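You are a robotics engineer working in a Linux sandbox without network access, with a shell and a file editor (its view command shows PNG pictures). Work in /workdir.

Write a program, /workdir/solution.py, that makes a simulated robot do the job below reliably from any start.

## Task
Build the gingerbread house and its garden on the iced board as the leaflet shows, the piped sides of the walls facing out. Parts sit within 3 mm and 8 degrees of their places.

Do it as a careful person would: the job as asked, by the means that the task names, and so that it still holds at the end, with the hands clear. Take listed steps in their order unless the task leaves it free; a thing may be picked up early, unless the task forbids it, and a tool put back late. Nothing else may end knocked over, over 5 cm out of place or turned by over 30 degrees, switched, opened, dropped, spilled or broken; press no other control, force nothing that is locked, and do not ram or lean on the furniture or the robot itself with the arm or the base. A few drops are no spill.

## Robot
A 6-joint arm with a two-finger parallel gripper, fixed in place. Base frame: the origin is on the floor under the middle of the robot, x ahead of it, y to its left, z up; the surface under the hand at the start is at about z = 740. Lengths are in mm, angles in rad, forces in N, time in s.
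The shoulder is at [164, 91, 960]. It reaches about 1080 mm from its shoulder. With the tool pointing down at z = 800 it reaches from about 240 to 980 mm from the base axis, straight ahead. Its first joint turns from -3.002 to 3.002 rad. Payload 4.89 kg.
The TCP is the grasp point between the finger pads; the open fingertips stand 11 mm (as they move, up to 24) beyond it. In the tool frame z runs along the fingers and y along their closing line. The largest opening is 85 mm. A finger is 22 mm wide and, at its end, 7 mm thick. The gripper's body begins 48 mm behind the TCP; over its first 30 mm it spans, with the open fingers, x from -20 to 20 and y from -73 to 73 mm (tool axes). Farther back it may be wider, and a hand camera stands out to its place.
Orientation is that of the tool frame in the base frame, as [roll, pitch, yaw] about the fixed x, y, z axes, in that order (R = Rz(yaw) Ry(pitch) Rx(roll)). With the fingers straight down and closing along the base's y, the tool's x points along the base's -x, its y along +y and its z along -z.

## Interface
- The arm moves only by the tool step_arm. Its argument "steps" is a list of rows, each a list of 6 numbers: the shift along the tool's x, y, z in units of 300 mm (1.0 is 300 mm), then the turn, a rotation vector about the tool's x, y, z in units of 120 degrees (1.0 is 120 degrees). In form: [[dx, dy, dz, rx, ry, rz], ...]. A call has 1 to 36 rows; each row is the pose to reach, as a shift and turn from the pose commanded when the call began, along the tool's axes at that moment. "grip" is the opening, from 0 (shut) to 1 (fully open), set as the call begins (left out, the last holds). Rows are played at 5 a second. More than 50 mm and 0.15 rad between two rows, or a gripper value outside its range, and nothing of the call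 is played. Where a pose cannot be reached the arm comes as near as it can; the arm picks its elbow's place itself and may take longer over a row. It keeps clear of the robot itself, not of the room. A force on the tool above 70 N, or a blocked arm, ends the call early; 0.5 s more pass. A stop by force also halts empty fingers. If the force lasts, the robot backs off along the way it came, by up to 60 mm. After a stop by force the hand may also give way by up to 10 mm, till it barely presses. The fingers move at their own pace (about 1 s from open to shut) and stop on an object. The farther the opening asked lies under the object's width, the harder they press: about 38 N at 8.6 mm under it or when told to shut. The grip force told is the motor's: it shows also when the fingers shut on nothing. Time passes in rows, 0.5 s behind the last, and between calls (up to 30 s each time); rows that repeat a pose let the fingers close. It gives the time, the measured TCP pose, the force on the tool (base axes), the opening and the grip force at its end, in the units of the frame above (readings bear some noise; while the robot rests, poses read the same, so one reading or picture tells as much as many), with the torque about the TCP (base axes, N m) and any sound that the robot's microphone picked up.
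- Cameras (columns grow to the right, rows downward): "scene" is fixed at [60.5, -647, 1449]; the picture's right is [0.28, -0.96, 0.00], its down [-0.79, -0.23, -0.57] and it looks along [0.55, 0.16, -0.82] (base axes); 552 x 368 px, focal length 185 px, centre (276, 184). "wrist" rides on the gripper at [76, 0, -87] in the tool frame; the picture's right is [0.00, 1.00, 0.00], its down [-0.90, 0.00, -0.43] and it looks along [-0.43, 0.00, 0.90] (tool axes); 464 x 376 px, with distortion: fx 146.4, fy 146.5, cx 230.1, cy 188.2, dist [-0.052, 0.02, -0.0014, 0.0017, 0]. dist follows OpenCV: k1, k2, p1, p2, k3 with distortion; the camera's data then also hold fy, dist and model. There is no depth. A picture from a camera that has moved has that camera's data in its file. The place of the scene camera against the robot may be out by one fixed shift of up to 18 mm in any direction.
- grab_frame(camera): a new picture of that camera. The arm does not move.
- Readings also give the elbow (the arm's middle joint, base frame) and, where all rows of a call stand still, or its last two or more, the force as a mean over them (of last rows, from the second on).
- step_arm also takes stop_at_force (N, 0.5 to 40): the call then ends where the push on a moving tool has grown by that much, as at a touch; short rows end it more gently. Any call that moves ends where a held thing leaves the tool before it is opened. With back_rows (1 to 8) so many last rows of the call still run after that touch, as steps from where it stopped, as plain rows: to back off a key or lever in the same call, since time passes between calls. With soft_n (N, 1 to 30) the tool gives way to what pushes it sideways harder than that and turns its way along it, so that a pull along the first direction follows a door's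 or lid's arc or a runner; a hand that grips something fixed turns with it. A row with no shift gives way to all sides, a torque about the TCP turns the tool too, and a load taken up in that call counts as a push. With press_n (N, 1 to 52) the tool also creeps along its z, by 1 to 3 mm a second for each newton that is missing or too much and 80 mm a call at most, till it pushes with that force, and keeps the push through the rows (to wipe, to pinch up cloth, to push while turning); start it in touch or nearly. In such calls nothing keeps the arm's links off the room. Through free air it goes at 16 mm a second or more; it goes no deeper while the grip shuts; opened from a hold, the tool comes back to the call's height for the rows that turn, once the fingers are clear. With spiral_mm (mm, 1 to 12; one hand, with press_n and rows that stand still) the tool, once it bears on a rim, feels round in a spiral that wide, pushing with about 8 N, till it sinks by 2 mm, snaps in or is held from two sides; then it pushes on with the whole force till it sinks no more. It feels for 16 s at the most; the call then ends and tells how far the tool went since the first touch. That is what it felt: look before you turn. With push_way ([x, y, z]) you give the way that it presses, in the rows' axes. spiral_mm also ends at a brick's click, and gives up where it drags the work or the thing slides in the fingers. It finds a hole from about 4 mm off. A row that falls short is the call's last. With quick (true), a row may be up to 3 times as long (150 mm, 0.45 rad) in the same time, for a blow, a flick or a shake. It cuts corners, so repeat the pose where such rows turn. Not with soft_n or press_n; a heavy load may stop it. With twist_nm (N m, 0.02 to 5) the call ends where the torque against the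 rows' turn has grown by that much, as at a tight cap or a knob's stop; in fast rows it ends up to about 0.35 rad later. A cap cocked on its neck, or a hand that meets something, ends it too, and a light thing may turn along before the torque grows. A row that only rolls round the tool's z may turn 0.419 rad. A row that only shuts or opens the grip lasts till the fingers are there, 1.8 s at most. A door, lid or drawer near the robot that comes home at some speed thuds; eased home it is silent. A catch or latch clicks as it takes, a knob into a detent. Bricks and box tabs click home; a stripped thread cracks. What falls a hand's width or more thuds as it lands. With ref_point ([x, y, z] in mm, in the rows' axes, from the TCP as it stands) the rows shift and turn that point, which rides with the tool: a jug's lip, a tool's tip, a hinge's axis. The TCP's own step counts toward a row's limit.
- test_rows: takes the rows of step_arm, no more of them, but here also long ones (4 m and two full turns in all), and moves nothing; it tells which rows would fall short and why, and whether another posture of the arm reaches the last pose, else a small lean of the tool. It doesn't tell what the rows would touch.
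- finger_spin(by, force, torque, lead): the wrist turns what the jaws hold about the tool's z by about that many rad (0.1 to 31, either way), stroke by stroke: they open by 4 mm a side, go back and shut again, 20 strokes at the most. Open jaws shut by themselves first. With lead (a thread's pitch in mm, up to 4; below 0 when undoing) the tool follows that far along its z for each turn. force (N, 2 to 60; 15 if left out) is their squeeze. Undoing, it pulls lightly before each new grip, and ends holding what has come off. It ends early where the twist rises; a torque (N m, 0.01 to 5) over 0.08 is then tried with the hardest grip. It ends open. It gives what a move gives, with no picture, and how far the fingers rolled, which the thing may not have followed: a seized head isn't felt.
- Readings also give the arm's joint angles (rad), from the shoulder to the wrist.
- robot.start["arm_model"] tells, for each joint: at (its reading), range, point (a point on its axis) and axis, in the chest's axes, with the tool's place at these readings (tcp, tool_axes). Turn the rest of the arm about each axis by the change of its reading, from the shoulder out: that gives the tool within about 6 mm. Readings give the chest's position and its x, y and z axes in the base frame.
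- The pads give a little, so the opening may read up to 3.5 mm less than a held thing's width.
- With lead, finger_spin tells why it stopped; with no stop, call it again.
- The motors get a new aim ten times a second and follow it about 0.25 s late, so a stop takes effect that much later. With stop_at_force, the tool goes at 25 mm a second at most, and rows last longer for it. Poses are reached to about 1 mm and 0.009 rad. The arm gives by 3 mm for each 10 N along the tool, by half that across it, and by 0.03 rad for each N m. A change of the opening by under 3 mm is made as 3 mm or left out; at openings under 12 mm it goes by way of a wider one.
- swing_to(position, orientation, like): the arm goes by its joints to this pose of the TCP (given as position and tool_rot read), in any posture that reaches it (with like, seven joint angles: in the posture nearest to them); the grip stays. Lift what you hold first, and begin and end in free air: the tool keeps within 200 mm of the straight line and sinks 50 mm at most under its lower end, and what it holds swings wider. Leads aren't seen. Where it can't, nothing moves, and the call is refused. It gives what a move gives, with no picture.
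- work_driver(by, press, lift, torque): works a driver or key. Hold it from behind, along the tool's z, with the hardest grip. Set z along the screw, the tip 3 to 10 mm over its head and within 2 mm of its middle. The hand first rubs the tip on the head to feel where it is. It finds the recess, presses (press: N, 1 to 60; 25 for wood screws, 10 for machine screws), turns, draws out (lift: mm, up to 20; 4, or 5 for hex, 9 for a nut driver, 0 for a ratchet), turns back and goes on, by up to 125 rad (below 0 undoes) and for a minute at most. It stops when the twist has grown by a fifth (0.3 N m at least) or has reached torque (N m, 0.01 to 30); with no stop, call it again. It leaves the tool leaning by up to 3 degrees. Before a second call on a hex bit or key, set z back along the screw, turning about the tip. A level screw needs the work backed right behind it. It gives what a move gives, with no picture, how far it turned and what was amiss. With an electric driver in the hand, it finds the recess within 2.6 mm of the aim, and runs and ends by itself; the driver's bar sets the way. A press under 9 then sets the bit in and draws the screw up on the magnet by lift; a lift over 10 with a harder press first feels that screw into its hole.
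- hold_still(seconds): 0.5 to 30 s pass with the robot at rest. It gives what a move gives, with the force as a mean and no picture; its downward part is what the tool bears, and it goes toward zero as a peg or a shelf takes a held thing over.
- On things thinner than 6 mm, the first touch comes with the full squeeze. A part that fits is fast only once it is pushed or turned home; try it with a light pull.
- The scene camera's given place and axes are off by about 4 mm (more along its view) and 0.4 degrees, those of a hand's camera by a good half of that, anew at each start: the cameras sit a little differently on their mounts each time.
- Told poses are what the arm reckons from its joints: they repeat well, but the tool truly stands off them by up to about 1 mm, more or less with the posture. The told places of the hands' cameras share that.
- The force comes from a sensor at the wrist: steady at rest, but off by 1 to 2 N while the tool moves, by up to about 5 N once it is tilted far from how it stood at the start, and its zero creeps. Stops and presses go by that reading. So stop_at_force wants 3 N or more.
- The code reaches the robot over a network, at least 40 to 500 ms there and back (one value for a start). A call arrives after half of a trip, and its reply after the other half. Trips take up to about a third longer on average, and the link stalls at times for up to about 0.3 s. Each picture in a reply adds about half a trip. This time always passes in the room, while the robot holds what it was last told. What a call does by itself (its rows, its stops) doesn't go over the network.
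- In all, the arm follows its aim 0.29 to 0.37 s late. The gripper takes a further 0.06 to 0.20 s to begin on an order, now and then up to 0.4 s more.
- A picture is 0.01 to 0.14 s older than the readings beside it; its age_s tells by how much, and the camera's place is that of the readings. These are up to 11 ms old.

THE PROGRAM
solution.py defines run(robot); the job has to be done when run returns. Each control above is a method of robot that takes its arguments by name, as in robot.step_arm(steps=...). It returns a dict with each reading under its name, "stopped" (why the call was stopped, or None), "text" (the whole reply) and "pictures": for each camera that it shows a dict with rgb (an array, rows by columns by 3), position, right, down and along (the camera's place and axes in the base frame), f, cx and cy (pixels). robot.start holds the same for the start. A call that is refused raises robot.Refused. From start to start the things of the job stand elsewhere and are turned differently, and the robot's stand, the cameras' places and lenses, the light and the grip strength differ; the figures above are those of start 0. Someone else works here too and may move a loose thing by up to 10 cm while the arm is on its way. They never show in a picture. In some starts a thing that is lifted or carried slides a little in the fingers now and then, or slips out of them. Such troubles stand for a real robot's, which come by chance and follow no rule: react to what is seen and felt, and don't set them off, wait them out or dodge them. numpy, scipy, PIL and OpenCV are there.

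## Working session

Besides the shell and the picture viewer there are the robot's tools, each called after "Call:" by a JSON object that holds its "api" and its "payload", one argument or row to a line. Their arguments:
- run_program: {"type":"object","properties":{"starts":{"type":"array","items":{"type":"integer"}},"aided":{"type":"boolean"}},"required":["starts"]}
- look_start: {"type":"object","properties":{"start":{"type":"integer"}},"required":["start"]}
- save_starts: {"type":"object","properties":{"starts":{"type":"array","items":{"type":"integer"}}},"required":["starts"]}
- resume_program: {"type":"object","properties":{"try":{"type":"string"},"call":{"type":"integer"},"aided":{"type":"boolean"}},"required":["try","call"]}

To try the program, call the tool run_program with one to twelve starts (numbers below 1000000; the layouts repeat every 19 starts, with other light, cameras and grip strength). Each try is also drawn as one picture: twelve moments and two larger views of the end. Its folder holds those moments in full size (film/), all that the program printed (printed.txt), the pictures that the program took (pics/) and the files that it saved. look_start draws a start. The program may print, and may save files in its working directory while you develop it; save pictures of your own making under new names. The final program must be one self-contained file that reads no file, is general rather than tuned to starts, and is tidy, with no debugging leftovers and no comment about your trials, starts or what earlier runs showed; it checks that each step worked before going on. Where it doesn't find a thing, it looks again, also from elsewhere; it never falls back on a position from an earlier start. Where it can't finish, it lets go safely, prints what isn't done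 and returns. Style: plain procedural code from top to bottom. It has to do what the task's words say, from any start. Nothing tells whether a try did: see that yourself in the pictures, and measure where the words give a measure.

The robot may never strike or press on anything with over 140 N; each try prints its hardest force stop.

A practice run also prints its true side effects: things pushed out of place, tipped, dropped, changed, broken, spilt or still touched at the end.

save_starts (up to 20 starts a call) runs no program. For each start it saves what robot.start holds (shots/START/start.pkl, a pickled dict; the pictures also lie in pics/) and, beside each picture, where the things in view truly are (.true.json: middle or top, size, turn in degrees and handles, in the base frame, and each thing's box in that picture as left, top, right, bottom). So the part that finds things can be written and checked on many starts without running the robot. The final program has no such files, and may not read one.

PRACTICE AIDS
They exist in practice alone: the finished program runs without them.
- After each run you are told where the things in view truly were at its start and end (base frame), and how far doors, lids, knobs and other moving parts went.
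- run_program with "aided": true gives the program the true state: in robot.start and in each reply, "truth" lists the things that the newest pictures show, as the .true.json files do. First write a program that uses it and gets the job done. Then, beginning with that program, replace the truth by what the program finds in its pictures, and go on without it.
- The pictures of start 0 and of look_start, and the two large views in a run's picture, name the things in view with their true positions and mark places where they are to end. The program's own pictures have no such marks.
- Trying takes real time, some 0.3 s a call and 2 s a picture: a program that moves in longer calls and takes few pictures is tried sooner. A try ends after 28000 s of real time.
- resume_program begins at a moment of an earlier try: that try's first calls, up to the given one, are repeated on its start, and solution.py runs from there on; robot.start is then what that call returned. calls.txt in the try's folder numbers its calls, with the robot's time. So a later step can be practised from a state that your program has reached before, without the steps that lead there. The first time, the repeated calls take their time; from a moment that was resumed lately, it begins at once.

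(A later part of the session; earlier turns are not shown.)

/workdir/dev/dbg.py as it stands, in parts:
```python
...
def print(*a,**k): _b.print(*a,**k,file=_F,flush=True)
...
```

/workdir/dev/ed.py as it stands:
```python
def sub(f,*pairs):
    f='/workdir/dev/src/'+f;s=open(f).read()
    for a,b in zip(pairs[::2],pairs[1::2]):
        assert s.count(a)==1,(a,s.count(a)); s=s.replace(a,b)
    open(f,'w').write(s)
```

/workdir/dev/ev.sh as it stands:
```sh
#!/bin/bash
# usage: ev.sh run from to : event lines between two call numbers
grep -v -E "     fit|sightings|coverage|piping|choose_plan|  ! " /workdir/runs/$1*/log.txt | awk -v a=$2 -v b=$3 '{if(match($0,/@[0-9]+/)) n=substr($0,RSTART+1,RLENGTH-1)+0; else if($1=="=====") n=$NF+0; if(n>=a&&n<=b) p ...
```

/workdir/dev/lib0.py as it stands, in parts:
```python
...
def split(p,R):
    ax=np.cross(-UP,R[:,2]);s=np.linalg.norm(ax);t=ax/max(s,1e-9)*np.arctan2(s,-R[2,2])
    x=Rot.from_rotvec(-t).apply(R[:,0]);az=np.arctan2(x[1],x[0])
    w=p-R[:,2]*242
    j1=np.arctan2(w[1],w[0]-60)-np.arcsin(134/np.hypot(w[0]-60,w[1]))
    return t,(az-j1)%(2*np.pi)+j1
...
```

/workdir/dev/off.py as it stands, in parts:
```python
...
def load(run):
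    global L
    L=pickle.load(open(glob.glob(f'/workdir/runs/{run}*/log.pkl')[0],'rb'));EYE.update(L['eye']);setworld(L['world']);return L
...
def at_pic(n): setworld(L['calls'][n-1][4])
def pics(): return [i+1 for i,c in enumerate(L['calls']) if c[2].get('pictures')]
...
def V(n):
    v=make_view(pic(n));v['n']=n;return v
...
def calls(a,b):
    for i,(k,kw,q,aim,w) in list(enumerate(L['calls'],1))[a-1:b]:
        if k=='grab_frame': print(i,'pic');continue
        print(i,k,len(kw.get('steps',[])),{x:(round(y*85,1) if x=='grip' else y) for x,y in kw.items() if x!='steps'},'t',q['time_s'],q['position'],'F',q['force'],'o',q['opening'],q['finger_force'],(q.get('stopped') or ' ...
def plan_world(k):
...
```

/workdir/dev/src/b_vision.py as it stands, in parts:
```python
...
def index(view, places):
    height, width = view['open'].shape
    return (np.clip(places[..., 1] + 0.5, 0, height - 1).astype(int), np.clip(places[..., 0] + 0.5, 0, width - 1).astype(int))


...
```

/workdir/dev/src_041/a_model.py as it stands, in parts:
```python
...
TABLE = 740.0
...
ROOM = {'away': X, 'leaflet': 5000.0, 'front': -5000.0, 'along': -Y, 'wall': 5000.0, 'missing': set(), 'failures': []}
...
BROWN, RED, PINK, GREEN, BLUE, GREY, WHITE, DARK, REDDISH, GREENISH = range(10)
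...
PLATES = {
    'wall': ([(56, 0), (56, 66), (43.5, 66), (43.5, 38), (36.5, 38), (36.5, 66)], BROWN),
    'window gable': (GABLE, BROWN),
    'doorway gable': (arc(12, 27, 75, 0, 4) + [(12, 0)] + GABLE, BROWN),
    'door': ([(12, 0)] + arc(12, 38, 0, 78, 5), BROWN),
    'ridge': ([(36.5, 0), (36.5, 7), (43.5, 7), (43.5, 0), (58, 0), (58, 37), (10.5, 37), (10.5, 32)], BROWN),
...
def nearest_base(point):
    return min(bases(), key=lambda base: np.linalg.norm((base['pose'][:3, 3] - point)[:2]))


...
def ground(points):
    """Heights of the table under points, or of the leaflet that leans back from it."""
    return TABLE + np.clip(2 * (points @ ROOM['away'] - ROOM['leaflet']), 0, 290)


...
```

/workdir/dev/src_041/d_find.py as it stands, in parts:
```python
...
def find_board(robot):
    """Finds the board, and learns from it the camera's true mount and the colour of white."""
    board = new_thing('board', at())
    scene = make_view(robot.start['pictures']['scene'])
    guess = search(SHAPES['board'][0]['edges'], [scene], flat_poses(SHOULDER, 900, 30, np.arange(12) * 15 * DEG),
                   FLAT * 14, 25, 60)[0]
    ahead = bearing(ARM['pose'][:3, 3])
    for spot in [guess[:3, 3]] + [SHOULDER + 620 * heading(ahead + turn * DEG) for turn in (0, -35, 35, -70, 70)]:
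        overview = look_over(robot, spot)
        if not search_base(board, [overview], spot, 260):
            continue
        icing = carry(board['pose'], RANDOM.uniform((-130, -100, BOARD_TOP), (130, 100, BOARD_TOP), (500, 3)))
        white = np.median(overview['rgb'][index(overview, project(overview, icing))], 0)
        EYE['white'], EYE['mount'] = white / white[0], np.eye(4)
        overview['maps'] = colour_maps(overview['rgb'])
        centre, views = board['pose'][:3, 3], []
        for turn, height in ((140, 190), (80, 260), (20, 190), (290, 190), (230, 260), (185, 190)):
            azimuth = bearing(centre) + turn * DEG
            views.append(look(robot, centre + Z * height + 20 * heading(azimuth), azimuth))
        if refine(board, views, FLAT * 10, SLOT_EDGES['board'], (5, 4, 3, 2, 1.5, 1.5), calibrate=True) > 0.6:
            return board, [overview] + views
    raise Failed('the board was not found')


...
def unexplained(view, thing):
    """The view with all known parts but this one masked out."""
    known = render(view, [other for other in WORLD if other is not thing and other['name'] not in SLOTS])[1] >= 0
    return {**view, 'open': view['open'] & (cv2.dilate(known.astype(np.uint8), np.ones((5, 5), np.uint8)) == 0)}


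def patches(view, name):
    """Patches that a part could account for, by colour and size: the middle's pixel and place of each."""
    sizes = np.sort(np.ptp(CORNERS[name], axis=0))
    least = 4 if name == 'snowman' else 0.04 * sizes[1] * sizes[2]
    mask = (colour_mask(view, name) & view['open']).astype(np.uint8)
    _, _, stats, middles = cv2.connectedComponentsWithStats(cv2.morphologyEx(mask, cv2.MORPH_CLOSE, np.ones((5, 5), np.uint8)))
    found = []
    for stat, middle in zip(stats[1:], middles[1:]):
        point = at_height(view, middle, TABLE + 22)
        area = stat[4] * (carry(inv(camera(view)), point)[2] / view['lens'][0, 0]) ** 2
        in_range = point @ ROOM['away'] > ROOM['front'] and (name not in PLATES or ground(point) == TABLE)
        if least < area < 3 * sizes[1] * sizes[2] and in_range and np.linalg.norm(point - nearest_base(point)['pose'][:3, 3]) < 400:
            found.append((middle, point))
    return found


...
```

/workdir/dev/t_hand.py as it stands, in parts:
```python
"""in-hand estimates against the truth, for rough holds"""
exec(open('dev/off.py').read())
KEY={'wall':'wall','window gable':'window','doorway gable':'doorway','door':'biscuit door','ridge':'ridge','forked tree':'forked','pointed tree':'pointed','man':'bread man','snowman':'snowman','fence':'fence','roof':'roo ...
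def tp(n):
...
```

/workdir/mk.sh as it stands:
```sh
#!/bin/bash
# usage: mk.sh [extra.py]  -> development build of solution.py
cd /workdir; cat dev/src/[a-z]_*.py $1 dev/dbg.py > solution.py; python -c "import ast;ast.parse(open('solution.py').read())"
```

View /workdir/m.png

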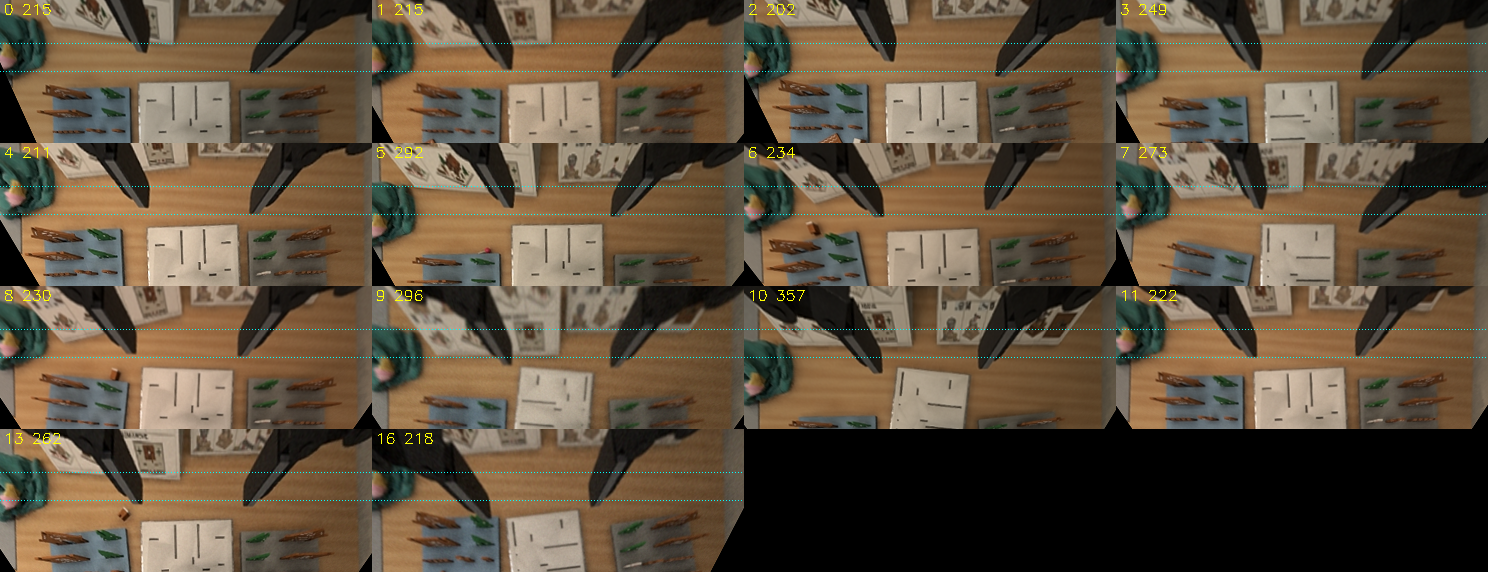

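```bash
cd /workdir && cat > /tmp/e.py <<'EOF'
exec(open('dev/ed.py').read())
sub('d_find.py','''    """Patches that a part could account for, by colour and size: the middle's pixel and place of each."""
''','''    """Patches that a part could account for, by colour and size: the middle's pixel and place of each.

    A patch with paper all round it, where the leaflet may be, is one of the leaflet's drawings.
    """
''','''    found = []
    for stat, middle in zip(stats[1:], middles[1:]):
''','''    paper, found = cv2.blur(view['maps'][GREY] * view['open'], (41, 41)) / cv2.blur(view['open'] + 1e-3, (41, 41)), []
    for stat, middle in zip(stats[1:], middles[1:]):
''','''        in_range = point @ ROOM['away'] > ROOM['front'] and (name not in PLATES or ground(point) == TABLE)
        if least < area < 3 * sizes[1] * sizes[2] and in_range and np.linalg.norm(point - nearest_base(point)['pose'][:3, 3]) < 400:
''','''        in_range = point @ ROOM['away'] > ROOM['front'] and np.linalg.norm(point - nearest_base(point)['pose'][:3, 3]) < 400
        drawn = name in PLATES and ground(point) > TABLE and (paper[index(view, middle)] > 0.25 or ground(point) > TABLE + 260)
        if least < area < 3 * sizes[1] * sizes[2] and in_range and not drawn:
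''')
EOF
python /tmp/e.py; cat > /tmp/t.py <<'EOF'
exec(open('dev/off.py').read())
for r in sorted(glob.glob('runs/04[0-5]*/log.pkl')):
    r=r.split('/')[1]; load(r); out=[]; n=0
    for k in pics():
        if k<50: continue
        p=list(L['calls'][k-1][2]['pictures'].values())[0]
        if abs(p['position'][2]-TABLE-290)>8 or p['along'][2]>-.8: continue
        at_pic(k); v=unexplained(V(k),None); n+=1
        if n>40: break
        for name in ('wall','man','forked tree','snowman'):
            for m,q in patches(v,name):
                if ground(q)>TABLE: out.append((name,k,tuple(q[:2].round(-1).astype(int).tolist())))
    from collections import Counter
    print(r,n,dict(Counter(o[0] for o in out)),[o for o in out if o[0]!='snowman'][:5])
EOF
python /tmp/t.py
```

```text
040_start266 41 {'snowman': 32} []
040_start267 41 {'snowman': 35} []
040_start271 41 {'snowman': 19} []
040_start274 41 {'wall': 4, 'man': 5, 'snowman': 95} [('wall', 95, (370, -710)), ('man', 95, (370, -710)), ('wall', 97, (360, -720)), ('man', 97, (360, -720)), ('wall', 99, (370, -720))]
041_start285 7 {'snowman': 15} []
041_start287 7 {'snowman': 7} []
041_start290 11 {'snowman': 5} []
041_start292 8 {} []
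041_start294 19 {'snowman': 1} []
041_start295 17 {'snowman': 2} []
041_start298 12 {'snowman': 22} []
041_start301 12 {'snowman': 1} []
042_start266 41 {'snowman': 46} []
042_start269 41 {'snowman': 16} []
042_start271 41 {'snowman': 10} []
042_start274 41 {'snowman': 53} []
043_start269 17 {} []
044_start269 0 {} []
045_start286 41 {'snowman': 42} []
045_start289 41 {'snowman': 112} []
045_start291 41 {'snowman': 79} []
045_start296 41 {'snowman': 113, 'wall': 19, 'man': 15} [('wall', 157, (460, -780)), ('man', 157, (460, -780)), ('wall', 159, (460, -810)), ('man', 159, (460, -810)), ('wall', 161, (460, -780))]
```

```bash
cd /workdir && dev/ev.sh 045_start296 590 1300 150 | cut -c1-140
```

```text
 take@592: 4.8 force 33 
 DROP-poin (485,-529,943 138/179)
 examine@608: pointed tree (455,-551,763 -69/94) None
 seek@608: seek-poin
 review@616: none 
===== pointed tree 616
 examine@624: pointed tree (455,-551,764 -69/94) None
 plan@624 cost 12 w 35 tool (405,-569,776 18/130) goal (296,-725,744 48/0.0) [10]
 take@629: 34 force 9.1 
 sink@639: 6.5 xy [ 0.4 -0.4] 
 DROP-poin (285,-716,813 137/153)
 examine@661: pointed tree (295,-723,757 48/90) None
 seek@661: seek-poin
 review@669: none 
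===== pointed tree 669
 examine@677: pointed tree (295,-724,757 49/90) None
 plan@677 cost 9.9 w 35 tool (332,-756,778 -40/180) goal (229,-471,757 138/90) []
 take@682: 34 force 8.7 
 sink@687: -0.2 xy [0.1 0. ] 
 examine@698: pointed tree (228,-470,757 138/90) None
 plan@698 cost 11 w 35 tool (265,-428,768 -131/128) goal (247,-690,744 48/0.0) [10]
 take@703: 34 force 7.6 
 DROP-poin (253,-542,927 -179/143)
 examine@718: pointed tree (236,-570,757 -59/90) None
 seek@718: seek-poin
 review@726: none 
===== pointed tree 726
 examine@734: pointed tree (235,-570,757 -59/90) None
 room-poin
 plan@738 cost 2.8 w 6 tool (267,-586,800 -131/179) goal (296,-726,744 -131/0.0) [10]
 take@742: 4.8 force 33 
 sink@747: 0.0 xy [-0.1 0.1] 
 examine@759: man (297,-726,744 -131/0.2) grey rack
 put_aside@759: aside-man
 examine@768: pointed tree (236,-570,757 -59/90) None
 review@776: none 
 plan@776 cost 9.3 w 35 tool (278,-545,778 -149/180) goal (229,-471,757 -41/90) []
 take@781: 34 force 8.5 
 sink@788: -0.9 xy [-0.5 -0.1] 
 examine@799: pointed tree (227,-472,757 -41/90) None
 plan@799 cost 11 w 35 tool (264,-431,770 -131/135) goal (247,-690,744 -131/0.0) [10]
 take@804: 34 force 8.3 
 sink@814: 6.4 xy [-0.2 -0.6] 
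 peck@850: ok [ 4.46 -3.56] 
 sink@851: -0.8 xy [ 1.5 -2.4] 
 examine@861: pointed tree (246,-690,744 48/12) None
 plan@861 cost 3.1 w 6 tool (259,-701,818 48/167) goal (248,-689,744 48/0.0) [10]
 take@865: 4.8 force 33 
 sink@871: 15 xy [ 0.4 -0.4] 
 sink@874: 15 xy [ 0. -0.2] 
 slide_in_fingers@875: 15 
 sink@876: -0.1 xy [ 0. -0.3] 
 examine@886: pointed tree (249,-689,744 48/0.2) grey rack
 plan@886 cost 5.9 w 6 tool (248,-689,830 -131/179) goal (484,-529,760 -41/0.0) [60, 30]
 take@890: 4.8 force 33 
 sink@895: 0.1 xy [-0.2 0.4] 
 build@901: done [0.3 0.8]
===== pointed tree 901
 plan@905 cost 5.6 w 6 tool (683,-239,830 -133/179) goal (630,-364,760 138/0.0) [60, 30]
 take@909: 4.4 force 32 
 DROP-poin (630,-364,943 138/179)
 examine@925: pointed tree (701,-291,757 49/90) None
 seek@925: seek-poin
 review@933: none 
===== pointed tree 933
 examine@941: pointed tree (701,-291,757 -130/90) None
 plan@941 cost 9.9 w 35 tool (738,-323,778 139/180) goal (693,0.7,757 -43/90) []
 take@949: miss-poin 
 examine@957: pointed tree (701,-290,757 -130/90) None
 review@965: none 
 plan@965 cost 11 w 47 tool (723,-309,776 139/180) goal (693,0.7,757 -43/90) []
 take@973: miss-poin 
 examine@981: pointed tree (702,-291,757 49/90) None
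 review@993: amiss[10] 
 build@993: FAIL-poin
===== forked tree 993
 plan@997 cost 1.8 w 6 tool (631,-367,812 48/177) goal (629,-363,750 -131/0.0) [10]
 take@1002: miss-fork 
 review@1014: none 
 plan@1014 cost 2.2 w 6 tool (633,-369,812 -131/175) goal (629,-364,750 -131/0.0) [10]
 take@1018: miss-fork 
 review@1030: none 
 plan@1030 cost 3.8 w 6 tool (638,-373,824 48/170) goal (684,-239,744 -133/0.0) [10]
 take@1033: 4.4 force 33 
 sink@1039: 3.5 xy [-0.3 0.2] 
 examine@1049: forked tree (683,-239,744 -134/0.0) blue rack
 plan@1049 cost 2.6 w 6 tool (678,-244,803 -134/165) goal (629,-364,750 -131/0.0) [10]
 take@1053: 4.8 force 32 
 sink@1058: -0.1 xy [ 0.1 -0.3] 
 build@1064: done [0.9 0.4]
===== snowman 1064
 plan@1068 cost 1.8 w 6 tool (310,-537,796 48/179) goal (415,-470,750 -131/0.0) [10]
 take@1072: 4.0 force 33 
 DROP-snow (353,-510,893 48/179)
 examine@1091: snowman (318,-565,757 -26/90) None
 seek@1091: seek-snow
 review@1099: none 
===== snowman 1099
 examine@1107: snowman (317,-566,757 -25/90) None
 plan@1107 cost 9.0 w 20 tool (293,-615,779 64/180) goal (227,-471,757 138/90) []
 take@1112: 19 force 7.3 
 sink@1119: -1.2 xy [ 0.2 -0.5] 
 examine@1131: snowman (226,-473,757 -41/90) None
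 plan@1131 cost 10 w 20 tool (267,-427,767 -131/128) goal (340,-585,744 -131/0.0) [10]
 take@1137: 18 force 17 
 DROP-snow (322,-555,897 156/144)
 examine@1168: snowman (361,-548,758 -174/102) None
 seek@1168: seek-snow
 review@1176: none 
===== snowman 1176
 examine@1184: snowman (360,-547,757 -173/102) None
 plan@1184 cost 11 w 29 tool (361,-514,773 100/160) goal (227,-472,757 138/90) []
 take@1190: 22 force 4.0 
 DROP-snow (361,-514,789 100/160)
 examine@1216: snowman (359,-548,758 6.0/102) None
 seek@1216: seek-snow
 review@1224: none 
===== snowman 1224
 examine@1232: snowman (359,-547,759 -173/103) None
 plan@1232 cost 9.8 w 29 tool (361,-521,774 101/156) goal (227,-472,757 138/90) []
 take@1238: 22 force 5.0 
 DROP-snow (361,-521,789 101/156)
 examine@1264: snowman (373,-540,740 28/84) None
 seek@1264: seek-snow
 review@1272: none 
===== snowman 1272
 examine@1280: snowman (373,-540,740 28/84) None
 room-snow
 drag@1280: drag-snow-NONE
 examine@1289: snowman (373,-540,740 29/84) None
 review@1297: none 
 room-snow
 drag@1297: drag-snow-NONE
Stopped: cap
Not in place: window gable, roof, roof, ridge, chimney, pointed tree, snowman, man, man, lollipop, lollipop, fence, fence
EVENTS DROP-wall seek-wall det-wall DROP-wind seek-wind-NONE seek-wind-NONE FAIL-wind DROP-door seek-door unconf-wall amiss[1] DROP-door see
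```

```bash
cd /workdir && ./mk.sh && python -m pyflakes dev/src/*.py 2>/dev/null | grep -v "undefined name" | head; python -c "import ast;ast.parse(open('solution.py').read())" && rm -rf dev/src_046 && cp -r dev/src dev/src_046
```

```text
(no output)
```

Call:
{"api": "run_program", "payload": {
  "starts": [305,307,308,310,312,313,315,316,318,319,321,322]
}}

```text
start 305: the program ran to its end; ended at 1164 s after 501 calls; force stops 0; side effects: none; picture: runs/046_start305/film.png
truly, at the start (base frame, mm): iced board middle [469.0, -504.0, 750.0], turned -135.0 degrees; biscuit door middle [597.0, -323.0, 769.0], turned -139.0 degrees; ridge biscuit middle [117.0, -701.0, 762.0], turned -139.0 degrees; biscuit chimney middle [527.0, -285.0, 771.0], turned -87.0 degrees; iced snowman middle [266.0, -636.0, 775.0], turned -139.0 degrees; biscuit wall middle [750.0, -263.0, 777.0], turned -139.0 degrees; doorway gable middle [786.0, -311.0, 789.0], turned -139.0 degrees; roof biscuit middle [680.0, -130.0, 764.0], turned 160.0 degrees; forked tree half middle [684.0, -400.0, 779.0], turned -139.0 degrees; pointed tree half middle [645.0, -355.0, 784.0], turned -139.0 degrees; gingerbread man middle [646.0, -281.0, 778.0], turned -139.0 degrees; biscuit fence middle [721.0, -215.0, 763.0], turned -139.0 degrees; pink lollipop middle [471.0, -234.0, 746.0], turned 170.0 degrees; biscuit wall middle [186.0, -780.0, 777.0], turned -139.0 degrees; window gable middle [229.0, -822.0, 789.0], turned -139.0 degrees; roof biscuit middle [64.0, -650.0, 764.0], turned -161.0 degrees
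truly, at the end (base frame, mm): iced board middle [469.0, -504.0, 750.0], turned -135.0 degrees; biscuit door middle [445.0, -507.0, 775.0], turned 135.0 degrees; ridge biscuit middle [504.0, -539.0, 851.0], turned -45.0 degrees; biscuit chimney middle [504.0, -539.0, 872.0], turned -135.0 degrees; iced snowman middle [368.0, -562.0, 781.0], turned -135.0 degrees; doorway gable middle [475.0, -511.0, 805.0], turned -135.0 degrees; roof biscuit middle [531.0, -513.0, 836.0], turned 135.0 degrees; forked tree half middle [589.0, -468.0, 785.0], turned -135.0 degrees; pointed tree half middle [589.0, -468.0, 800.0], turned 135.0 degrees; gingerbread man middle [490.0, -418.0, 784.0], turned -135.0 degrees; biscuit fence middle [465.0, -367.0, 769.0], turned -135.0 degrees; pink lollipop middle [417.0, -415.0, 775.0], turned 46.0 degrees; biscuit wall middle [477.0, -566.0, 783.0], turned -45.0 degrees; window gable middle [533.0, -568.0, 805.0], turned 45.0 degrees; roof biscuit middle [477.0, -565.0, 836.0], turned 135.0 degrees; forked tree half middle [434.0, -624.0, 785.0], turned -135.0 degrees
DROP-roof seek-roof det-loll | The house and its garden are built.
calls 501 real 1901 cpu 154

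start 307: the program ran to its end; ended at 1024 s after 469 calls; force stops 0; side effects: none; picture: runs/046_start307/film.png
truly, at the start (base frame, mm): iced board middle [426.0, -474.0, 750.0], turned -46.0 degrees; biscuit door middle [555.0, -298.0, 769.0], turned -135.0 degrees; ridge biscuit middle [91.0, -643.0, 762.0], turned -138.0 degrees; biscuit chimney middle [508.0, -213.0, 771.0], turned 49.0 degrees; iced snowman middle [240.0, -577.0, 775.0], turned -138.0 degrees; biscuit wall middle [703.0, -226.0, 777.0], turned -135.0 degrees; doorway gable middle [742.0, -272.0, 789.0], turned -135.0 degrees; roof biscuit middle [586.0, -145.0, 764.0], turned 99.0 degrees; forked tree half middle [647.0, -368.0, 779.0], turned -135.0 degrees; pointed tree half middle [604.0, -326.0, 784.0], turned -135.0 degrees; gingerbread man middle [600.0, -252.0, 778.0], turned -135.0 degrees; biscuit fence middle [671.0, -180.0, 763.0], turned -135.0 degrees; pink lollipop middle [432.0, -249.0, 762.0], turned -34.0 degrees; biscuit wall middle [161.0, -722.0, 777.0], turned -138.0 degrees; window gable middle [205.0, -763.0, 789.0], turned -138.0 degrees; roof biscuit middle [94.0, -540.0, 764.0], turned 135.0 degrees
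truly, at the end (base frame, mm): iced board middle [426.0, -474.0, 750.0], turned -46.0 degrees; biscuit door middle [429.0, -498.0, 775.0], turned -136.0 degrees; ridge biscuit middle [462.0, -439.0, 852.0], turned -136.0 degrees; biscuit chimney middle [461.0, -440.0, 872.0], turned -46.0 degrees; iced snowman middle [482.0, -575.0, 781.0], turned -46.0 degrees; biscuit wall middle [488.0, -467.0, 783.0], turned 44.0 degrees; doorway gable middle [433.0, -467.0, 805.0], turned -46.0 degrees; roof biscuit middle [488.0, -466.0, 836.0], turned 44.0 degrees; forked tree half middle [546.0, -512.0, 785.0], turned 134.0 degrees; pointed tree half middle [545.0, -511.0, 800.0], turned -136.0 degrees; gingerbread man middle [341.0, -452.0, 784.0], turned 134.0 degrees; biscuit fence middle [288.0, -475.0, 769.0], turned 135.0 degrees; pink lollipop middle [336.0, -525.0, 775.0], turned 90.0 degrees; biscuit wall middle [435.0, -411.0, 783.0], turned -136.0 degrees; window gable middle [491.0, -411.0, 805.0], turned 134.0 degrees; roof biscuit middle [436.0, -412.0, 836.0], turned -136.0 degrees
det-loll | The house and its garden are built.
calls 469 real 1822 cpu 164

start 308: the program ran to its end; ended at 942 s after 461 calls; force stops 0; side effects: none; picture: runs/046_start308/film.png
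truly, at the start (base frame, mm): iced board middle [457.0, -425.0, 750.0], turned -133.0 degrees; biscuit door middle [625.0, -209.0, 769.0], turned -133.0 degrees; ridge biscuit middle [128.0, -626.0, 762.0], turned -133.0 degrees; biscuit chimney middle [536.0, -157.0, 771.0], turned 32.0 degrees; iced snowman middle [271.0, -548.0, 775.0], turned -133.0 degrees; biscuit wall middle [771.0, -133.0, 777.0], turned -133.0 degrees; doorway gable middle [811.0, -178.0, 789.0], turned -133.0 degrees; roof biscuit middle [624.0, -52.0, 764.0], turned 97.0 degrees; forked tree half middle [720.0, -277.0, 779.0], turned -133.0 degrees; pointed tree half middle [676.0, -236.0, 784.0], turned -133.0 degrees; gingerbread man middle [669.0, -162.0, 778.0], turned -133.0 degrees; biscuit fence middle [737.0, -88.0, 763.0], turned -133.0 degrees; pink lollipop middle [423.0, -192.0, 746.0], turned -58.0 degrees; biscuit wall middle [204.0, -698.0, 777.0], turned -133.0 degrees; window gable middle [251.0, -736.0, 789.0], turned -133.0 degrees; roof biscuit middle [72.0, -560.0, 764.0], turned 68.0 degrees
truly, at the end (base frame, mm): iced board middle [457.0, -425.0, 750.0], turned -133.0 degrees; ridge biscuit middle [493.0, -460.0, 851.0], turned -44.0 degrees; biscuit chimney middle [493.0, -460.0, 872.0], turned 47.0 degrees; iced snowman middle [358.0, -485.0, 781.0], turned -133.0 degrees; doorway gable middle [465.0, -432.0, 805.0], turned -134.0 degrees; roof biscuit middle [519.0, -433.0, 836.0], turned 136.0 degrees; forked tree half middle [576.0, -387.0, 785.0], turned -134.0 degrees; pointed tree half middle [576.0, -387.0, 800.0], turned 136.0 degrees; gingerbread man middle [475.0, -339.0, 784.0], turned -134.0 degrees; biscuit fence middle [449.0, -288.0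, 769.0], turned -133.0 degrees; pink lollipop middle [366.0, -375.0, 775.0], turned -37.0 degrees; window gable middle [522.0, -488.0, 805.0], turned 46.0 degrees; roof biscuit middle [467.0, -486.0, 836.0], turned 136.0 degrees; forked tree half middle [424.0, -546.0, 785.0], turned -133.0 degrees; pointed tree half middle [424.0, -546.0, 800.0], turned -44.0 degrees; gingerbread man middle [382.0, -439.0, 784.0], turned -134.0 degrees
str | The house and its garden are built.
calls 461 real 1721 cpu 116

start 310: the program ran to its end; ended at 2188 s after 961 calls; force stops 0; side effects: none; picture: runs/046_start310/film.png
truly, at the start (base frame, mm): iced board middle [469.0, -363.0, 750.0], turned -135.0 degrees; biscuit door middle [639.0, -161.0, 769.0], turned -126.0 degrees; ridge biscuit middle [120.0, -563.0, 762.0], turned -133.0 degrees; biscuit chimney middle [855.0, -179.0, 751.0], turned 152.0 degrees; iced snowman middle [262.0, -482.0, 775.0], turned -133.0 degrees; biscuit wall middle [775.0, -68.0, 777.0], turned -126.0 degrees; doorway gable middle [820.0, -107.0, 789.0], turned -126.0 degrees; roof biscuit middle [641.0, 45.0, 764.0], turned 1.0 degrees; forked tree half middle [741.0, -216.0, 779.0], turned -126.0 degrees; pointed tree half middle [693.0, -181.0, 784.0], turned -126.0 degrees; gingerbread man middle [677.0, -108.0, 778.0], turned -126.0 degrees; biscuit fence middle [736.0, -27.0, 763.0], turned -126.0 degrees; pink lollipop middle [546.0, -21.0, 746.0], turned -46.0 degrees; biscuit wall middle [198.0, -634.0, 777.0], turned -133.0 degrees; window gable middle [245.0, -671.0, 789.0], turned -133.0 degrees; roof biscuit middle [78.0, -524.0, 764.0], turned -133.0 degrees
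truly, at the end (base frame, mm): iced board middle [469.0, -363.0, 750.0], turned -135.0 degrees; ridge biscuit middle [504.0, -398.0, 851.0], turned -45.0 degrees; biscuit chimney middle [505.0, -398.0, 872.0], turned -135.0 degrees; iced snowman middle [369.0, -421.0, 781.0], turned -135.0 degrees; doorway gable middle [475.0, -370.0, 805.0], turned -135.0 degrees; roof biscuit middle [530.0, -372.0, 836.0], turned -45.0 degrees; forked tree half middle [590.0, -327.0, 785.0], turned -135.0 degrees; pointed tree half middle [590.0, -327.0, 800.0], turned 135.0 degrees; gingerbread man middle [491.0, -278.0, 784.0], turned -135.0 degrees; biscuit fence middle [465.0, -225.0, 769.0], turned -136.0 degrees; pink lollipop middle [417.0, -274.0, 775.0], turned 38.0 degrees; window gable middle [532.0, -427.0, 805.0], turned 45.0 degrees; roof biscuit middle [477.0, -425.0, 836.0], turned -45.0 degrees; forked tree half middle [434.0, -483.0, 785.0], turned -135.0 degrees; pointed tree half middle [434.0, -483.0, 800.0], turned -45.0 degrees; gingerbread man middle [393.0, -374.0, 784.0], turned -135.0 degrees
of det-roof det-roof det-roof DROP-roof seek-roof NOPLAN-roof room-roof unconf-poin aside-poin NOPLAN-roof room-roof aside-man det-roof room-roof aside-fenc det-roof DROP-roof seek-roof det-roof det-roof DROP-roof seek-roof NOPLAN-roof room-roof drag-roof det-chim str NOPLAN-loll room-loll drag-loll | The house and its garden are built.
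calls 961 real 3383 cpu 487

start 312: the program ran to its end; ended at 954 s after 460 calls; force stops 0; side effects: none; picture: runs/046_start312/film.png
truly, at the start (base frame, mm): iced board middle [439.0, -403.0, 750.0], turned -138.0 degrees; biscuit door middle [566.0, -185.0, 769.0], turned -142.0 degrees; ridge biscuit middle [80.0, -594.0, 762.0], turned -137.0 degrees; biscuit chimney middle [683.0, -308.0, 751.0], turned -64.0 degrees; iced snowman middle [227.0, -525.0, 775.0], turned -137.0 degrees; biscuit wall middle [722.0, -133.0, 777.0], turned -142.0 degrees; doorway gable middle [755.0, -183.0, 789.0], turned -142.0 degrees; roof biscuit middle [585.0, -38.0, 764.0], turned 176.0 degrees; forked tree half middle [649.0, -266.0, 779.0], turned -142.0 degrees; pointed tree half middle [612.0, -219.0, 784.0], turned -142.0 degrees; gingerbread man middle [617.0, -145.0, 778.0], turned -142.0 degrees; biscuit fence middle [695.0, -83.0, 763.0], turned -142.0 degrees; pink lollipop middle [510.0, -90.0, 769.0], turned -142.0 degrees; biscuit wall middle [151.0, -671.0, 777.0], turned -137.0 degrees; window gable middle [196.0, -711.0, 789.0], turned -137.0 degrees; roof biscuit middle [57.0, -516.0, 764.0], turned 55.0 degrees
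truly, at the end (base frame, mm): iced board middle [439.0, -403.0, 750.0], turned -138.0 degrees; biscuit door middle [415.0, -406.0, 775.0], turned 132.0 degrees; ridge biscuit middle [472.0, -440.0, 851.0], turned -48.0 degrees; biscuit chimney middle [471.0, -440.0, 872.0], turned -138.0 degrees; iced snowman middle [335.0, -456.0, 781.0], turned -138.0 degrees; biscuit wall middle [500.0, -415.0, 783.0], turned 132.0 degrees; doorway gable middle [445.0, -411.0, 805.0], turned -138.0 degrees; roof biscuit middle [500.0, -416.0, 836.0], turned 132.0 degrees; forked tree half middle [560.0, -374.0, 785.0], turned -138.0 degrees; pointed tree half middle [560.0, -375.0, 800.0], turned 132.0 degrees; gingerbread man middle [464.0, -319.0, 784.0], turned -138.0 degrees; biscuit fence middle [442.0, -265.0, 769.0], turned -138.0 degrees; pink lollipop middle [391.0, -311.0, 775.0], turned -175.0 degrees; biscuit wall middle [444.0, -466.0, 783.0], turned -48.0 degrees; window gable middle [499.0, -471.0, 805.0], turned 42.0 degrees; roof biscuit middle [444.0, -466.0, 836.0], turned 132.0 degrees
det-chim str | The house and its garden are built.
calls 460 real 1625 cpu 112

start 313: the program ran to its end; ended at 1489 s after 655 calls; force stops 0; side effects: none; picture: runs/046_start313/film.png
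truly, at the start (base frame, mm): iced board middle [599.0, -533.0, 750.0], turned -50.0 degrees; ridge biscuit middle [229.0, -710.0, 762.0], turned -131.0 degrees; biscuit chimney middle [737.0, -228.0, 771.0], turned -145.0 degrees; iced snowman middle [369.0, -626.0, 775.0], turned -131.0 degrees; biscuit wall middle [820.0, -263.0, 777.0], turned -137.0 degrees; doorway gable middle [857.0, -310.0, 789.0], turned -137.0 degrees; roof biscuit middle [783.0, -108.0, 764.0], turned 94.0 degrees; forked tree half middle [758.0, -402.0, 779.0], turned -137.0 degrees; pointed tree half middle [718.0, -358.0, 784.0], turned -137.0 degrees; gingerbread man middle [717.0, -284.0, 778.0], turned -137.0 degrees; biscuit fence middle [790.0, -216.0, 763.0], turned -137.0 degrees; pink lollipop middle [605.0, -237.0, 769.0], turned -137.0 degrees; biscuit wall middle [308.0, -779.0, 777.0], turned -131.0 degrees; window gable middle [356.0, -815.0, 789.0], turned -131.0 degrees; roof biscuit middle [186.0, -671.0, 764.0], turned -131.0 degrees; forked tree half middle [446.0, -714.0, 779.0], turned -131.0 degrees
truly, at the end (base frame, mm): iced board middle [599.0, -533.0, 750.0], turned -50.0 degrees; biscuit door middle [601.0, -557.0, 775.0], turned -140.0 degrees; ridge biscuit middle [637.0, -501.0, 852.0], turned -140.0 degrees; biscuit chimney middle [637.0, -501.0, 872.0], turned 130.0 degrees; iced snowman middle [648.0, -638.0, 781.0], turned -50.0 degrees; biscuit wall middle [662.0, -530.0, 783.0], turned 40.0 degrees; doorway gable middle [607.0, -527.0, 805.0], turned -50.0 degrees; roof biscuit middle [661.0, -530.0, 836.0], turned 40.0 degrees; forked tree half middle [715.0, -577.0, 785.0], turned 130.0 degrees; pointed tree half middle [715.0, -577.0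, 800.0], turned -140.0 degrees; gingerbread man middle [516.0, -505.0, 784.0], turned 130.0 degrees; biscuit fence middle [462.0, -525.0, 769.0], turned 130.0 degrees; pink lollipop middle [506.0, -577.0, 775.0], turned -157.0 degrees; biscuit wall middle [613.0, -472.0, 783.0], turned -140.0 degrees; roof biscuit middle [613.0, -473.0, 836.0], turned -140.0 degrees; forked tree half middle [574.0, -410.0, 785.0], turned -50.0 degrees
DROP-roof seek-roof DROP-roof seek-roof-NONE det-loll str str | The house and its garden are built.
calls 655 real 2545 cpu 363

start 315: the program ran to its end; ended at 1429 s after 645 calls; force stops 0; side effects: none; picture: runs/046_start315/film.png
truly, at the start (base frame, mm): iced board middle [513.0, -407.0, 750.0], turned -131.0 degrees; biscuit door middle [634.0, -212.0, 769.0], turned -133.0 degrees; ridge biscuit middle [170.0, -621.0, 762.0], turned -131.0 degrees; biscuit chimney middle [535.0, -140.0, 771.0], turned -44.0 degrees; iced snowman middle [310.0, -538.0, 775.0], turned -131.0 degrees; biscuit wall middle [780.0, -137.0, 777.0], turned -133.0 degrees; doorway gable middle [820.0, -182.0, 789.0], turned -133.0 degrees; roof biscuit middle [651.0, -71.0, 764.0], turned 39.0 degrees; forked tree half middle [728.0, -280.0, 779.0], turned -133.0 degrees; pointed tree half middle [684.0, -239.0, 784.0], turned -133.0 degrees; gingerbread man middle [678.0, -165.0, 778.0], turned -133.0 degrees; biscuit fence middle [747.0, -92.0, 763.0], turned -133.0 degrees; pink lollipop middle [525.0, -88.0, 746.0], turned -41.0 degrees; biscuit wall middle [249.0, -690.0, 777.0], turned -131.0 degrees; window gable middle [298.0, -726.0, 789.0], turned -131.0 degrees; roof biscuit middle [133.0, -527.0,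 764.0], turned 138.0 degrees
truly, at the end (base frame, mm): iced board middle [513.0, -407.0, 750.0], turned -131.0 degrees; ridge biscuit middle [550.0, -440.0, 852.0], turned -41.0 degrees; biscuit chimney middle [551.0, -440.0, 872.0], turned -131.0 degrees; iced snowman middle [416.0, -472.0, 781.0], turned -131.0 degrees; doorway gable middle [520.0, -414.0, 805.0], turned -131.0 degrees; roof biscuit middle [526.0, -469.0, 836.0], turned -41.0 degrees; forked tree half middle [630.0, -364.0, 785.0], turned -131.0 degrees; pointed tree half middle [630.0, -364.0, 800.0], turned 139.0 degrees; gingerbread man middle [528.0, -321.0, 784.0], turned -131.0 degrees; biscuit fence middle [500.0, -270.0, 769.0], turned -131.0 degrees; pink lollipop middle [455.0, -322.0, 775.0], turned 18.0 degrees; window gable middle [580.0, -467.0, 805.0], turned 49.0 degrees; roof biscuit middle [575.0, -412.0, 836.0], turned 139.0 degrees; forked tree half middle [486.0, -529.0, 785.0], turned -131.0 degrees; pointed tree half middle [486.0, -529.0, 800.0], turned -41.0 degrees; gingerbread man middle [438.0, -424.0, 784.0], turned -131.0 degrees
DROP-roof seek-roof DROP-roof seek-roof DROP-roof seek-roof det-roof det-roof nopeck-roof det-loll | The house and its garden are built.
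calls 645 real 2449 cpu 309

start 316: the program ran to its end; ended at 956 s after 445 calls; force stops 0; side effects: none; picture: runs/046_start316/film.png
truly, at the start (base frame, mm): iced board middle [575.0, -469.0, 750.0], turned -135.0 degrees; ridge biscuit middle [245.0, -676.0, 762.0], turned -136.0 degrees; biscuit chimney middle [595.0, -203.0, 771.0], turned 51.0 degrees; iced snowman middle [392.0, -605.0, 775.0], turned -136.0 degrees; biscuit wall middle [841.0, -215.0, 777.0], turned -138.0 degrees; doorway gable middle [878.0, -263.0, 789.0], turned -138.0 degrees; roof biscuit middle [768.0, -76.0, 764.0], turned 87.0 degrees; forked tree half middle [778.0, -353.0, 779.0], turned -138.0 degrees; pointed tree half middle [737.0, -309.0, 784.0], turned -138.0 degrees; gingerbread man middle [737.0, -235.0, 778.0], turned -138.0 degrees; biscuit fence middle [811.0, -167.0, 763.0], turned -138.0 degrees; pink lollipop middle [626.0, -187.0, 769.0], turned -138.0 degrees; biscuit wall middle [317.0, -752.0, 777.0], turned -136.0 degrees; window gable middle [362.0, -792.0, 789.0], turned -136.0 degrees; roof biscuit middle [144.0, -641.0, 764.0], turned 56.0 degrees; forked tree half middle [460.0, -699.0, 779.0], turned -136.0 degrees
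truly, at the end (base frame, mm): iced board middle [575.0, -469.0, 750.0], turned -135.0 degrees; ridge biscuit middle [611.0, -504.0, 851.0], turned -45.0 degrees; biscuit chimney middle [611.0, -505.0, 872.0], turned 45.0 degrees; iced snowman middle [475.0, -527.0, 781.0], turned -135.0 degrees; doorway gable middle [582.0, -475.0, 805.0], turned -135.0 degrees; roof biscuit middle [638.0, -478.0, 836.0], turned 135.0 degrees; forked tree half middle [696.0, -434.0, 785.0], turned -135.0 degrees; pointed tree half middle [696.0, -433.0, 800.0], turned 135.0 degrees; gingerbread man middle [597.0, -384.0, 784.0], turned -135.0 degrees; biscuit fence middle [572.0, -331.0, 769.0], turned -135.0 degrees; pink lollipop middle [523.0, -379.0, 775.0], turned -153.0 degrees; window gable middle [640.0, -532.0, 805.0], turned 45.0 degrees; roof biscuit middle [584.0, -530.0, 836.0], turned 135.0 degrees; forked tree half middle [540.0, -589.0, 785.0], turned -135.0 degrees; pointed tree half middle [541.0, -589.0, 800.0], turned -45.0 degrees; gingerbread man middle [500.0, -481.0, 784.0], turned -135.0 degrees
str | The house and its garden are built.
calls 445 real 1654 cpu 107

start 318: the program ran to its end; ended at 1054 s after 472 calls; force stops 0; side effects: none; picture: runs/046_start318/film.png
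truly, at the start (base frame, mm): iced board middle [581.0, -476.0, 750.0], turned -137.0 degrees; biscuit door middle [703.0, -284.0, 769.0], turned -133.0 degrees; ridge biscuit middle [229.0, -673.0, 762.0], turned -136.0 degrees; biscuit chimney middle [722.0, -217.0, 771.0], turned 138.0 degrees; iced snowman middle [376.0, -601.0, 775.0], turned -136.0 degrees; biscuit wall middle [848.0, -207.0, 777.0], turned -133.0 degrees; doorway gable middle [889.0, -252.0, 789.0], turned -133.0 degrees; roof biscuit middle [734.0, -59.0, 764.0], turned -12.0 degrees; forked tree half middle [797.0, -351.0, 779.0], turned -133.0 degrees; pointed tree half middle [753.0, -310.0, 784.0], turned -133.0 degrees; gingerbread man middle [747.0, -236.0, 778.0], turned -133.0 degrees; biscuit fence middle [815.0, -163.0, 763.0], turned -133.0 degrees; pink lollipop middle [561.0, -221.0, 746.0], turned 82.0 degrees; biscuit wall middle [302.0, -748.0, 777.0], turned -136.0 degrees; window gable middle [347.0, -788.0, 789.0], turned -136.0 degrees; roof biscuit middle [160.0, -612.0, 764.0], turned -122.0 degrees
truly, at the end (base frame, mm): iced board middle [581.0, -476.0, 750.0], turned -137.0 degrees; ridge biscuit middle [617.0, -512.0, 852.0], turned -47.0 degrees; biscuit chimney middle [617.0, -511.0, 872.0], turned 43.0 degrees; iced snowman middle [479.0, -531.0, 781.0], turned -137.0 degrees; doorway gable middle [589.0, -483.0, 805.0], turned -136.0 degrees; roof biscuit middle [644.0, -486.0, 836.0], turned -46.0 degrees; forked tree half middle [703.0, -444.0, 785.0], turned -136.0 degrees; pointed tree half middle [703.0, -443.0, 800.0], turned 133.0 degrees; gingerbread man middle [605.0, -392.0, 784.0], turned -137.0 degrees; biscuit fence middle [583.0, -338.0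, 769.0], turned -137.0 degrees; pink lollipop middle [493.0, -421.0, 775.0], turned 76.0 degrees; window gable middle [644.0, -540.0, 805.0], turned 43.0 degrees; roof biscuit middle [589.0, -537.0, 836.0], turned -46.0 degrees; forked tree half middle [542.0, -595.0, 785.0], turned -137.0 degrees; pointed tree half middle [543.0, -595.0, 800.0], turned -47.0 degrees; gingerbread man middle [505.0, -485.0, 784.0], turned -137.0 degrees
str | The house and its garden are built.
calls 472 real 1794 cpu 135

start 319: the program ran to its end; ended at 1109 s after 507 calls; force stops 0; side effects: none; picture: runs/046_start319/film.png
truly, at the start (base frame, mm): iced board middle [463.0, -355.0, 750.0], turned -36.0 degrees; biscuit door middle [593.0, -168.0, 769.0], turned -137.0 degrees; ridge biscuit middle [150.0, -626.0, 762.0], turned -122.0 degrees; biscuit chimney middle [606.0, -119.0, 771.0], turned 46.0 degrees; iced snowman middle [274.0, -521.0, 775.0], turned -122.0 degrees; biscuit wall middle [745.0, -104.0, 777.0], turned -137.0 degrees; doorway gable middle [781.0, -152.0, 789.0], turned -137.0 degrees; roof biscuit middle [662.0, 75.0, 764.0], turned -49.0 degrees; forked tree half middle [682.0, -243.0, 779.0], turned -137.0 degrees; pointed tree half middle [641.0, -199.0, 784.0], turned -137.0 degrees; gingerbread man middle [641.0, -124.0, 778.0], turned -137.0 degrees; biscuit fence middle [715.0, -57.0, 763.0], turned -137.0 degrees; pink lollipop middle [794.0, -36.0, 753.0], turned 94.0 degrees; biscuit wall middle [239.0, -681.0, 777.0], turned -122.0 degrees; window gable middle [292.0, -709.0, 789.0], turned -122.0 degrees; roof biscuit middle [100.0, -595.0, 764.0], turned -122.0 degrees
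truly, at the end (base frame, mm): iced board middle [463.0, -355.0, 750.0], turned -36.0 degrees; biscuit door middle [470.0, -378.0, 775.0], turned -126.0 degrees; ridge biscuit middle [492.0, -315.0, 851.0], turned -126.0 degrees; biscuit chimney middle [492.0, -315.0, 872.0], turned -36.0 degrees; iced snowman middle [535.0, -446.0, 781.0], turned -36.0 degrees; biscuit wall middle [523.0, -338.0, 783.0], turned 54.0 degrees; doorway gable middle [468.0, -347.0, 805.0], turned -36.0 degrees; roof biscuit middle [523.0, -337.0, 836.0], turned -127.0 degrees; forked tree half middle [586.0, -372.0, 785.0], turned 144.0 degrees; pointed tree half middle [586.0, -372.0, 800.0], turned -126.0 degrees; gingerbread man middle [376.0, -347.0, 784.0], turned 144.0 degrees; biscuit fence middle [327.0, -379.0, 769.0], turned 144.0 degrees; pink lollipop middle [383.0, -421.0, 775.0], turned 59.0 degrees; biscuit wall middle [461.0, -293.0, 783.0], turned -127.0 degrees; window gable middle [516.0, -284.0, 805.0], turned 144.0 degrees; roof biscuit middle [462.0, -293.0, 836.0], turned -127.0 degrees
DROP-roof seek-roof det-loll str | The house and its garden are built.
calls 507 real 1923 cpu 140

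start 321: the program ran to its end; ended at 1145 s after 548 calls; force stops 1, the hardest at 70 N; side effects: none; picture: runs/046_start321/film.png
truly, at the start (base frame, mm): iced board middle [414.0, -490.0, 750.0], turned 134.0 degrees; biscuit door middle [596.0, -385.0, 769.0], turned -128.0 degrees; ridge biscuit middle [104.0, -737.0, 762.0], turned -137.0 degrees; biscuit chimney middle [590.0, -326.0, 771.0], turned -170.0 degrees; iced snowman middle [251.0, -667.0, 775.0], turned -137.0 degrees; biscuit wall middle [735.0, -296.0, 777.0], turned -128.0 degrees; doorway gable middle [779.0, -337.0, 789.0], turned -128.0 degrees; roof biscuit middle [645.0, -157.0, 764.0], turned -79.0 degrees; forked tree half middle [696.0, -444.0, 779.0], turned -128.0 degrees; pointed tree half middle [649.0, -407.0, 784.0], turned -128.0 degrees; gingerbread man middle [636.0, -333.0, 778.0], turned -128.0 degrees; biscuit fence middle [698.0, -255.0, 763.0], turned -128.0 degrees; pink lollipop middle [519.0, -305.0, 769.0], turned -128.0 degrees; biscuit wall middle [176.0, -814.0, 777.0], turned -137.0 degrees; window gable middle [221.0, -854.0, 789.0], turned -137.0 degrees; roof biscuit middle [96.0, -644.0, 764.0], turned -131.0 degrees
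truly, at the end (base frame, mm): iced board middle [414.0, -490.0, 750.0], turned 134.0 degrees; biscuit door middle [412.0, -467.0, 775.0], turned -136.0 degrees; ridge biscuit middle [379.0, -525.0, 851.0], turned -136.0 degrees; biscuit chimney middle [379.0, -525.0, 872.0], turned 134.0 degrees; iced snowman middle [359.0, -389.0, 781.0], turned -46.0 degrees; biscuit wall middle [405.0, -552.0, 783.0], turned 44.0 degrees; doorway gable middle [407.0, -496.0, 804.0], turned 134.0 degrees; roof biscuit middle [404.0, -551.0, 836.0], turned -136.0 degrees; forked tree half middle [447.0, -610.0, 785.0], turned 134.0 degrees; pointed tree half middle [447.0, -611.0, 799.0], turned -136.0 degrees; gingerbread man middle [404.0, -414.0, 783.0], turned 134.0 degrees; biscuit fence middle [421.0, -351.0, 769.0], turned 134.0 degrees; pink lollipop middle [468.0, -402.0, 775.0], turned -144.0 degrees; biscuit wall middle [352.0, -497.0, 783.0], turned -136.0 degrees; roof biscuit middle [352.0, -497.0, 836.0], turned -136.0 degrees; forked tree half middle [295.0, -453.0, 785.0], turned -46.0 degrees
unconf-loll NOPLAN-loll room-loll drag-loll det-loll str str | The house and its garden are built.
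calls 548 real 2023 cpu 181

start 322: the program ran to its end; ended at 1053 s after 494 calls; force stops 0; side effects: none; picture: runs/046_start322/film.png
truly, at the start (base frame, mm): iced board middle [532.0, -368.0, 750.0], turned -135.0 degrees; biscuit door middle [685.0, -168.0, 769.0], turned -131.0 degrees; ridge biscuit middle [214.0, -561.0, 762.0], turned -135.0 degrees; biscuit chimney middle [645.0, -157.0, 771.0], turned 96.0 degrees; iced snowman middle [359.0, -486.0, 775.0], turned -135.0 degrees; biscuit wall middle [828.0, -88.0, 777.0], turned -131.0 degrees; doorway gable middle [870.0, -131.0, 789.0], turned -131.0 degrees; roof biscuit middle [673.0, -10.0, 764.0], turned 33.0 degrees; forked tree half middle [781.0, -232.0, 779.0], turned -131.0 degrees; pointed tree half middle [736.0, -193.0, 784.0], turned -131.0 degrees; gingerbread man middle [727.0, -119.0, 778.0], turned -131.0 degrees; biscuit fence middle [793.0, -44.0, 763.0], turned -131.0 degrees; pink lollipop middle [558.0, -80.0, 754.0], turned 179.0 degrees; biscuit wall middle [288.0, -635.0, 777.0], turned -135.0 degrees; window gable middle [334.0, -674.0, 789.0], turned -135.0 degrees; roof biscuit middle [114.0, -541.0, 764.0], turned -102.0 degrees
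truly, at the end (base frame, mm): iced board middle [532.0, -368.0, 750.0], turned -135.0 degrees; biscuit door middle [509.0, -371.0, 775.0], turned -45.0 degrees; ridge biscuit middle [568.0, -403.0, 852.0], turned -45.0 degrees; biscuit chimney middle [567.0, -403.0, 872.0], turned 45.0 degrees; iced snowman middle [432.0, -426.0, 781.0], turned -134.0 degrees; biscuit wall middle [594.0, -376.0, 783.0], turned 135.0 degrees; doorway gable middle [540.0, -375.0, 805.0], turned -135.0 degrees; roof biscuit middle [542.0, -430.0, 836.0], turned -45.0 degrees; forked tree half middle [653.0, -332.0, 785.0], turned -134.0 degrees; pointed tree half middle [652.0, -332.0, 800.0], turned 136.0 degrees; gingerbread man middle [553.0, -282.0, 784.0], turned -135.0 degrees; biscuit fence middle [529.0, -229.0, 769.0], turned -135.0 degrees; pink lollipop middle [480.0, -279.0, 775.0], turned 73.0 degrees; biscuit wall middle [541.0, -430.0, 783.0], turned -45.0 degrees; roof biscuit middle [594.0, -376.0, 836.0], turned -45.0 degrees; forked tree half middle [497.0, -488.0, 785.0], turned -135.0 degrees
str det-loll str | The house and its garden are built.
calls 494 real 1859 cpu 146
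```

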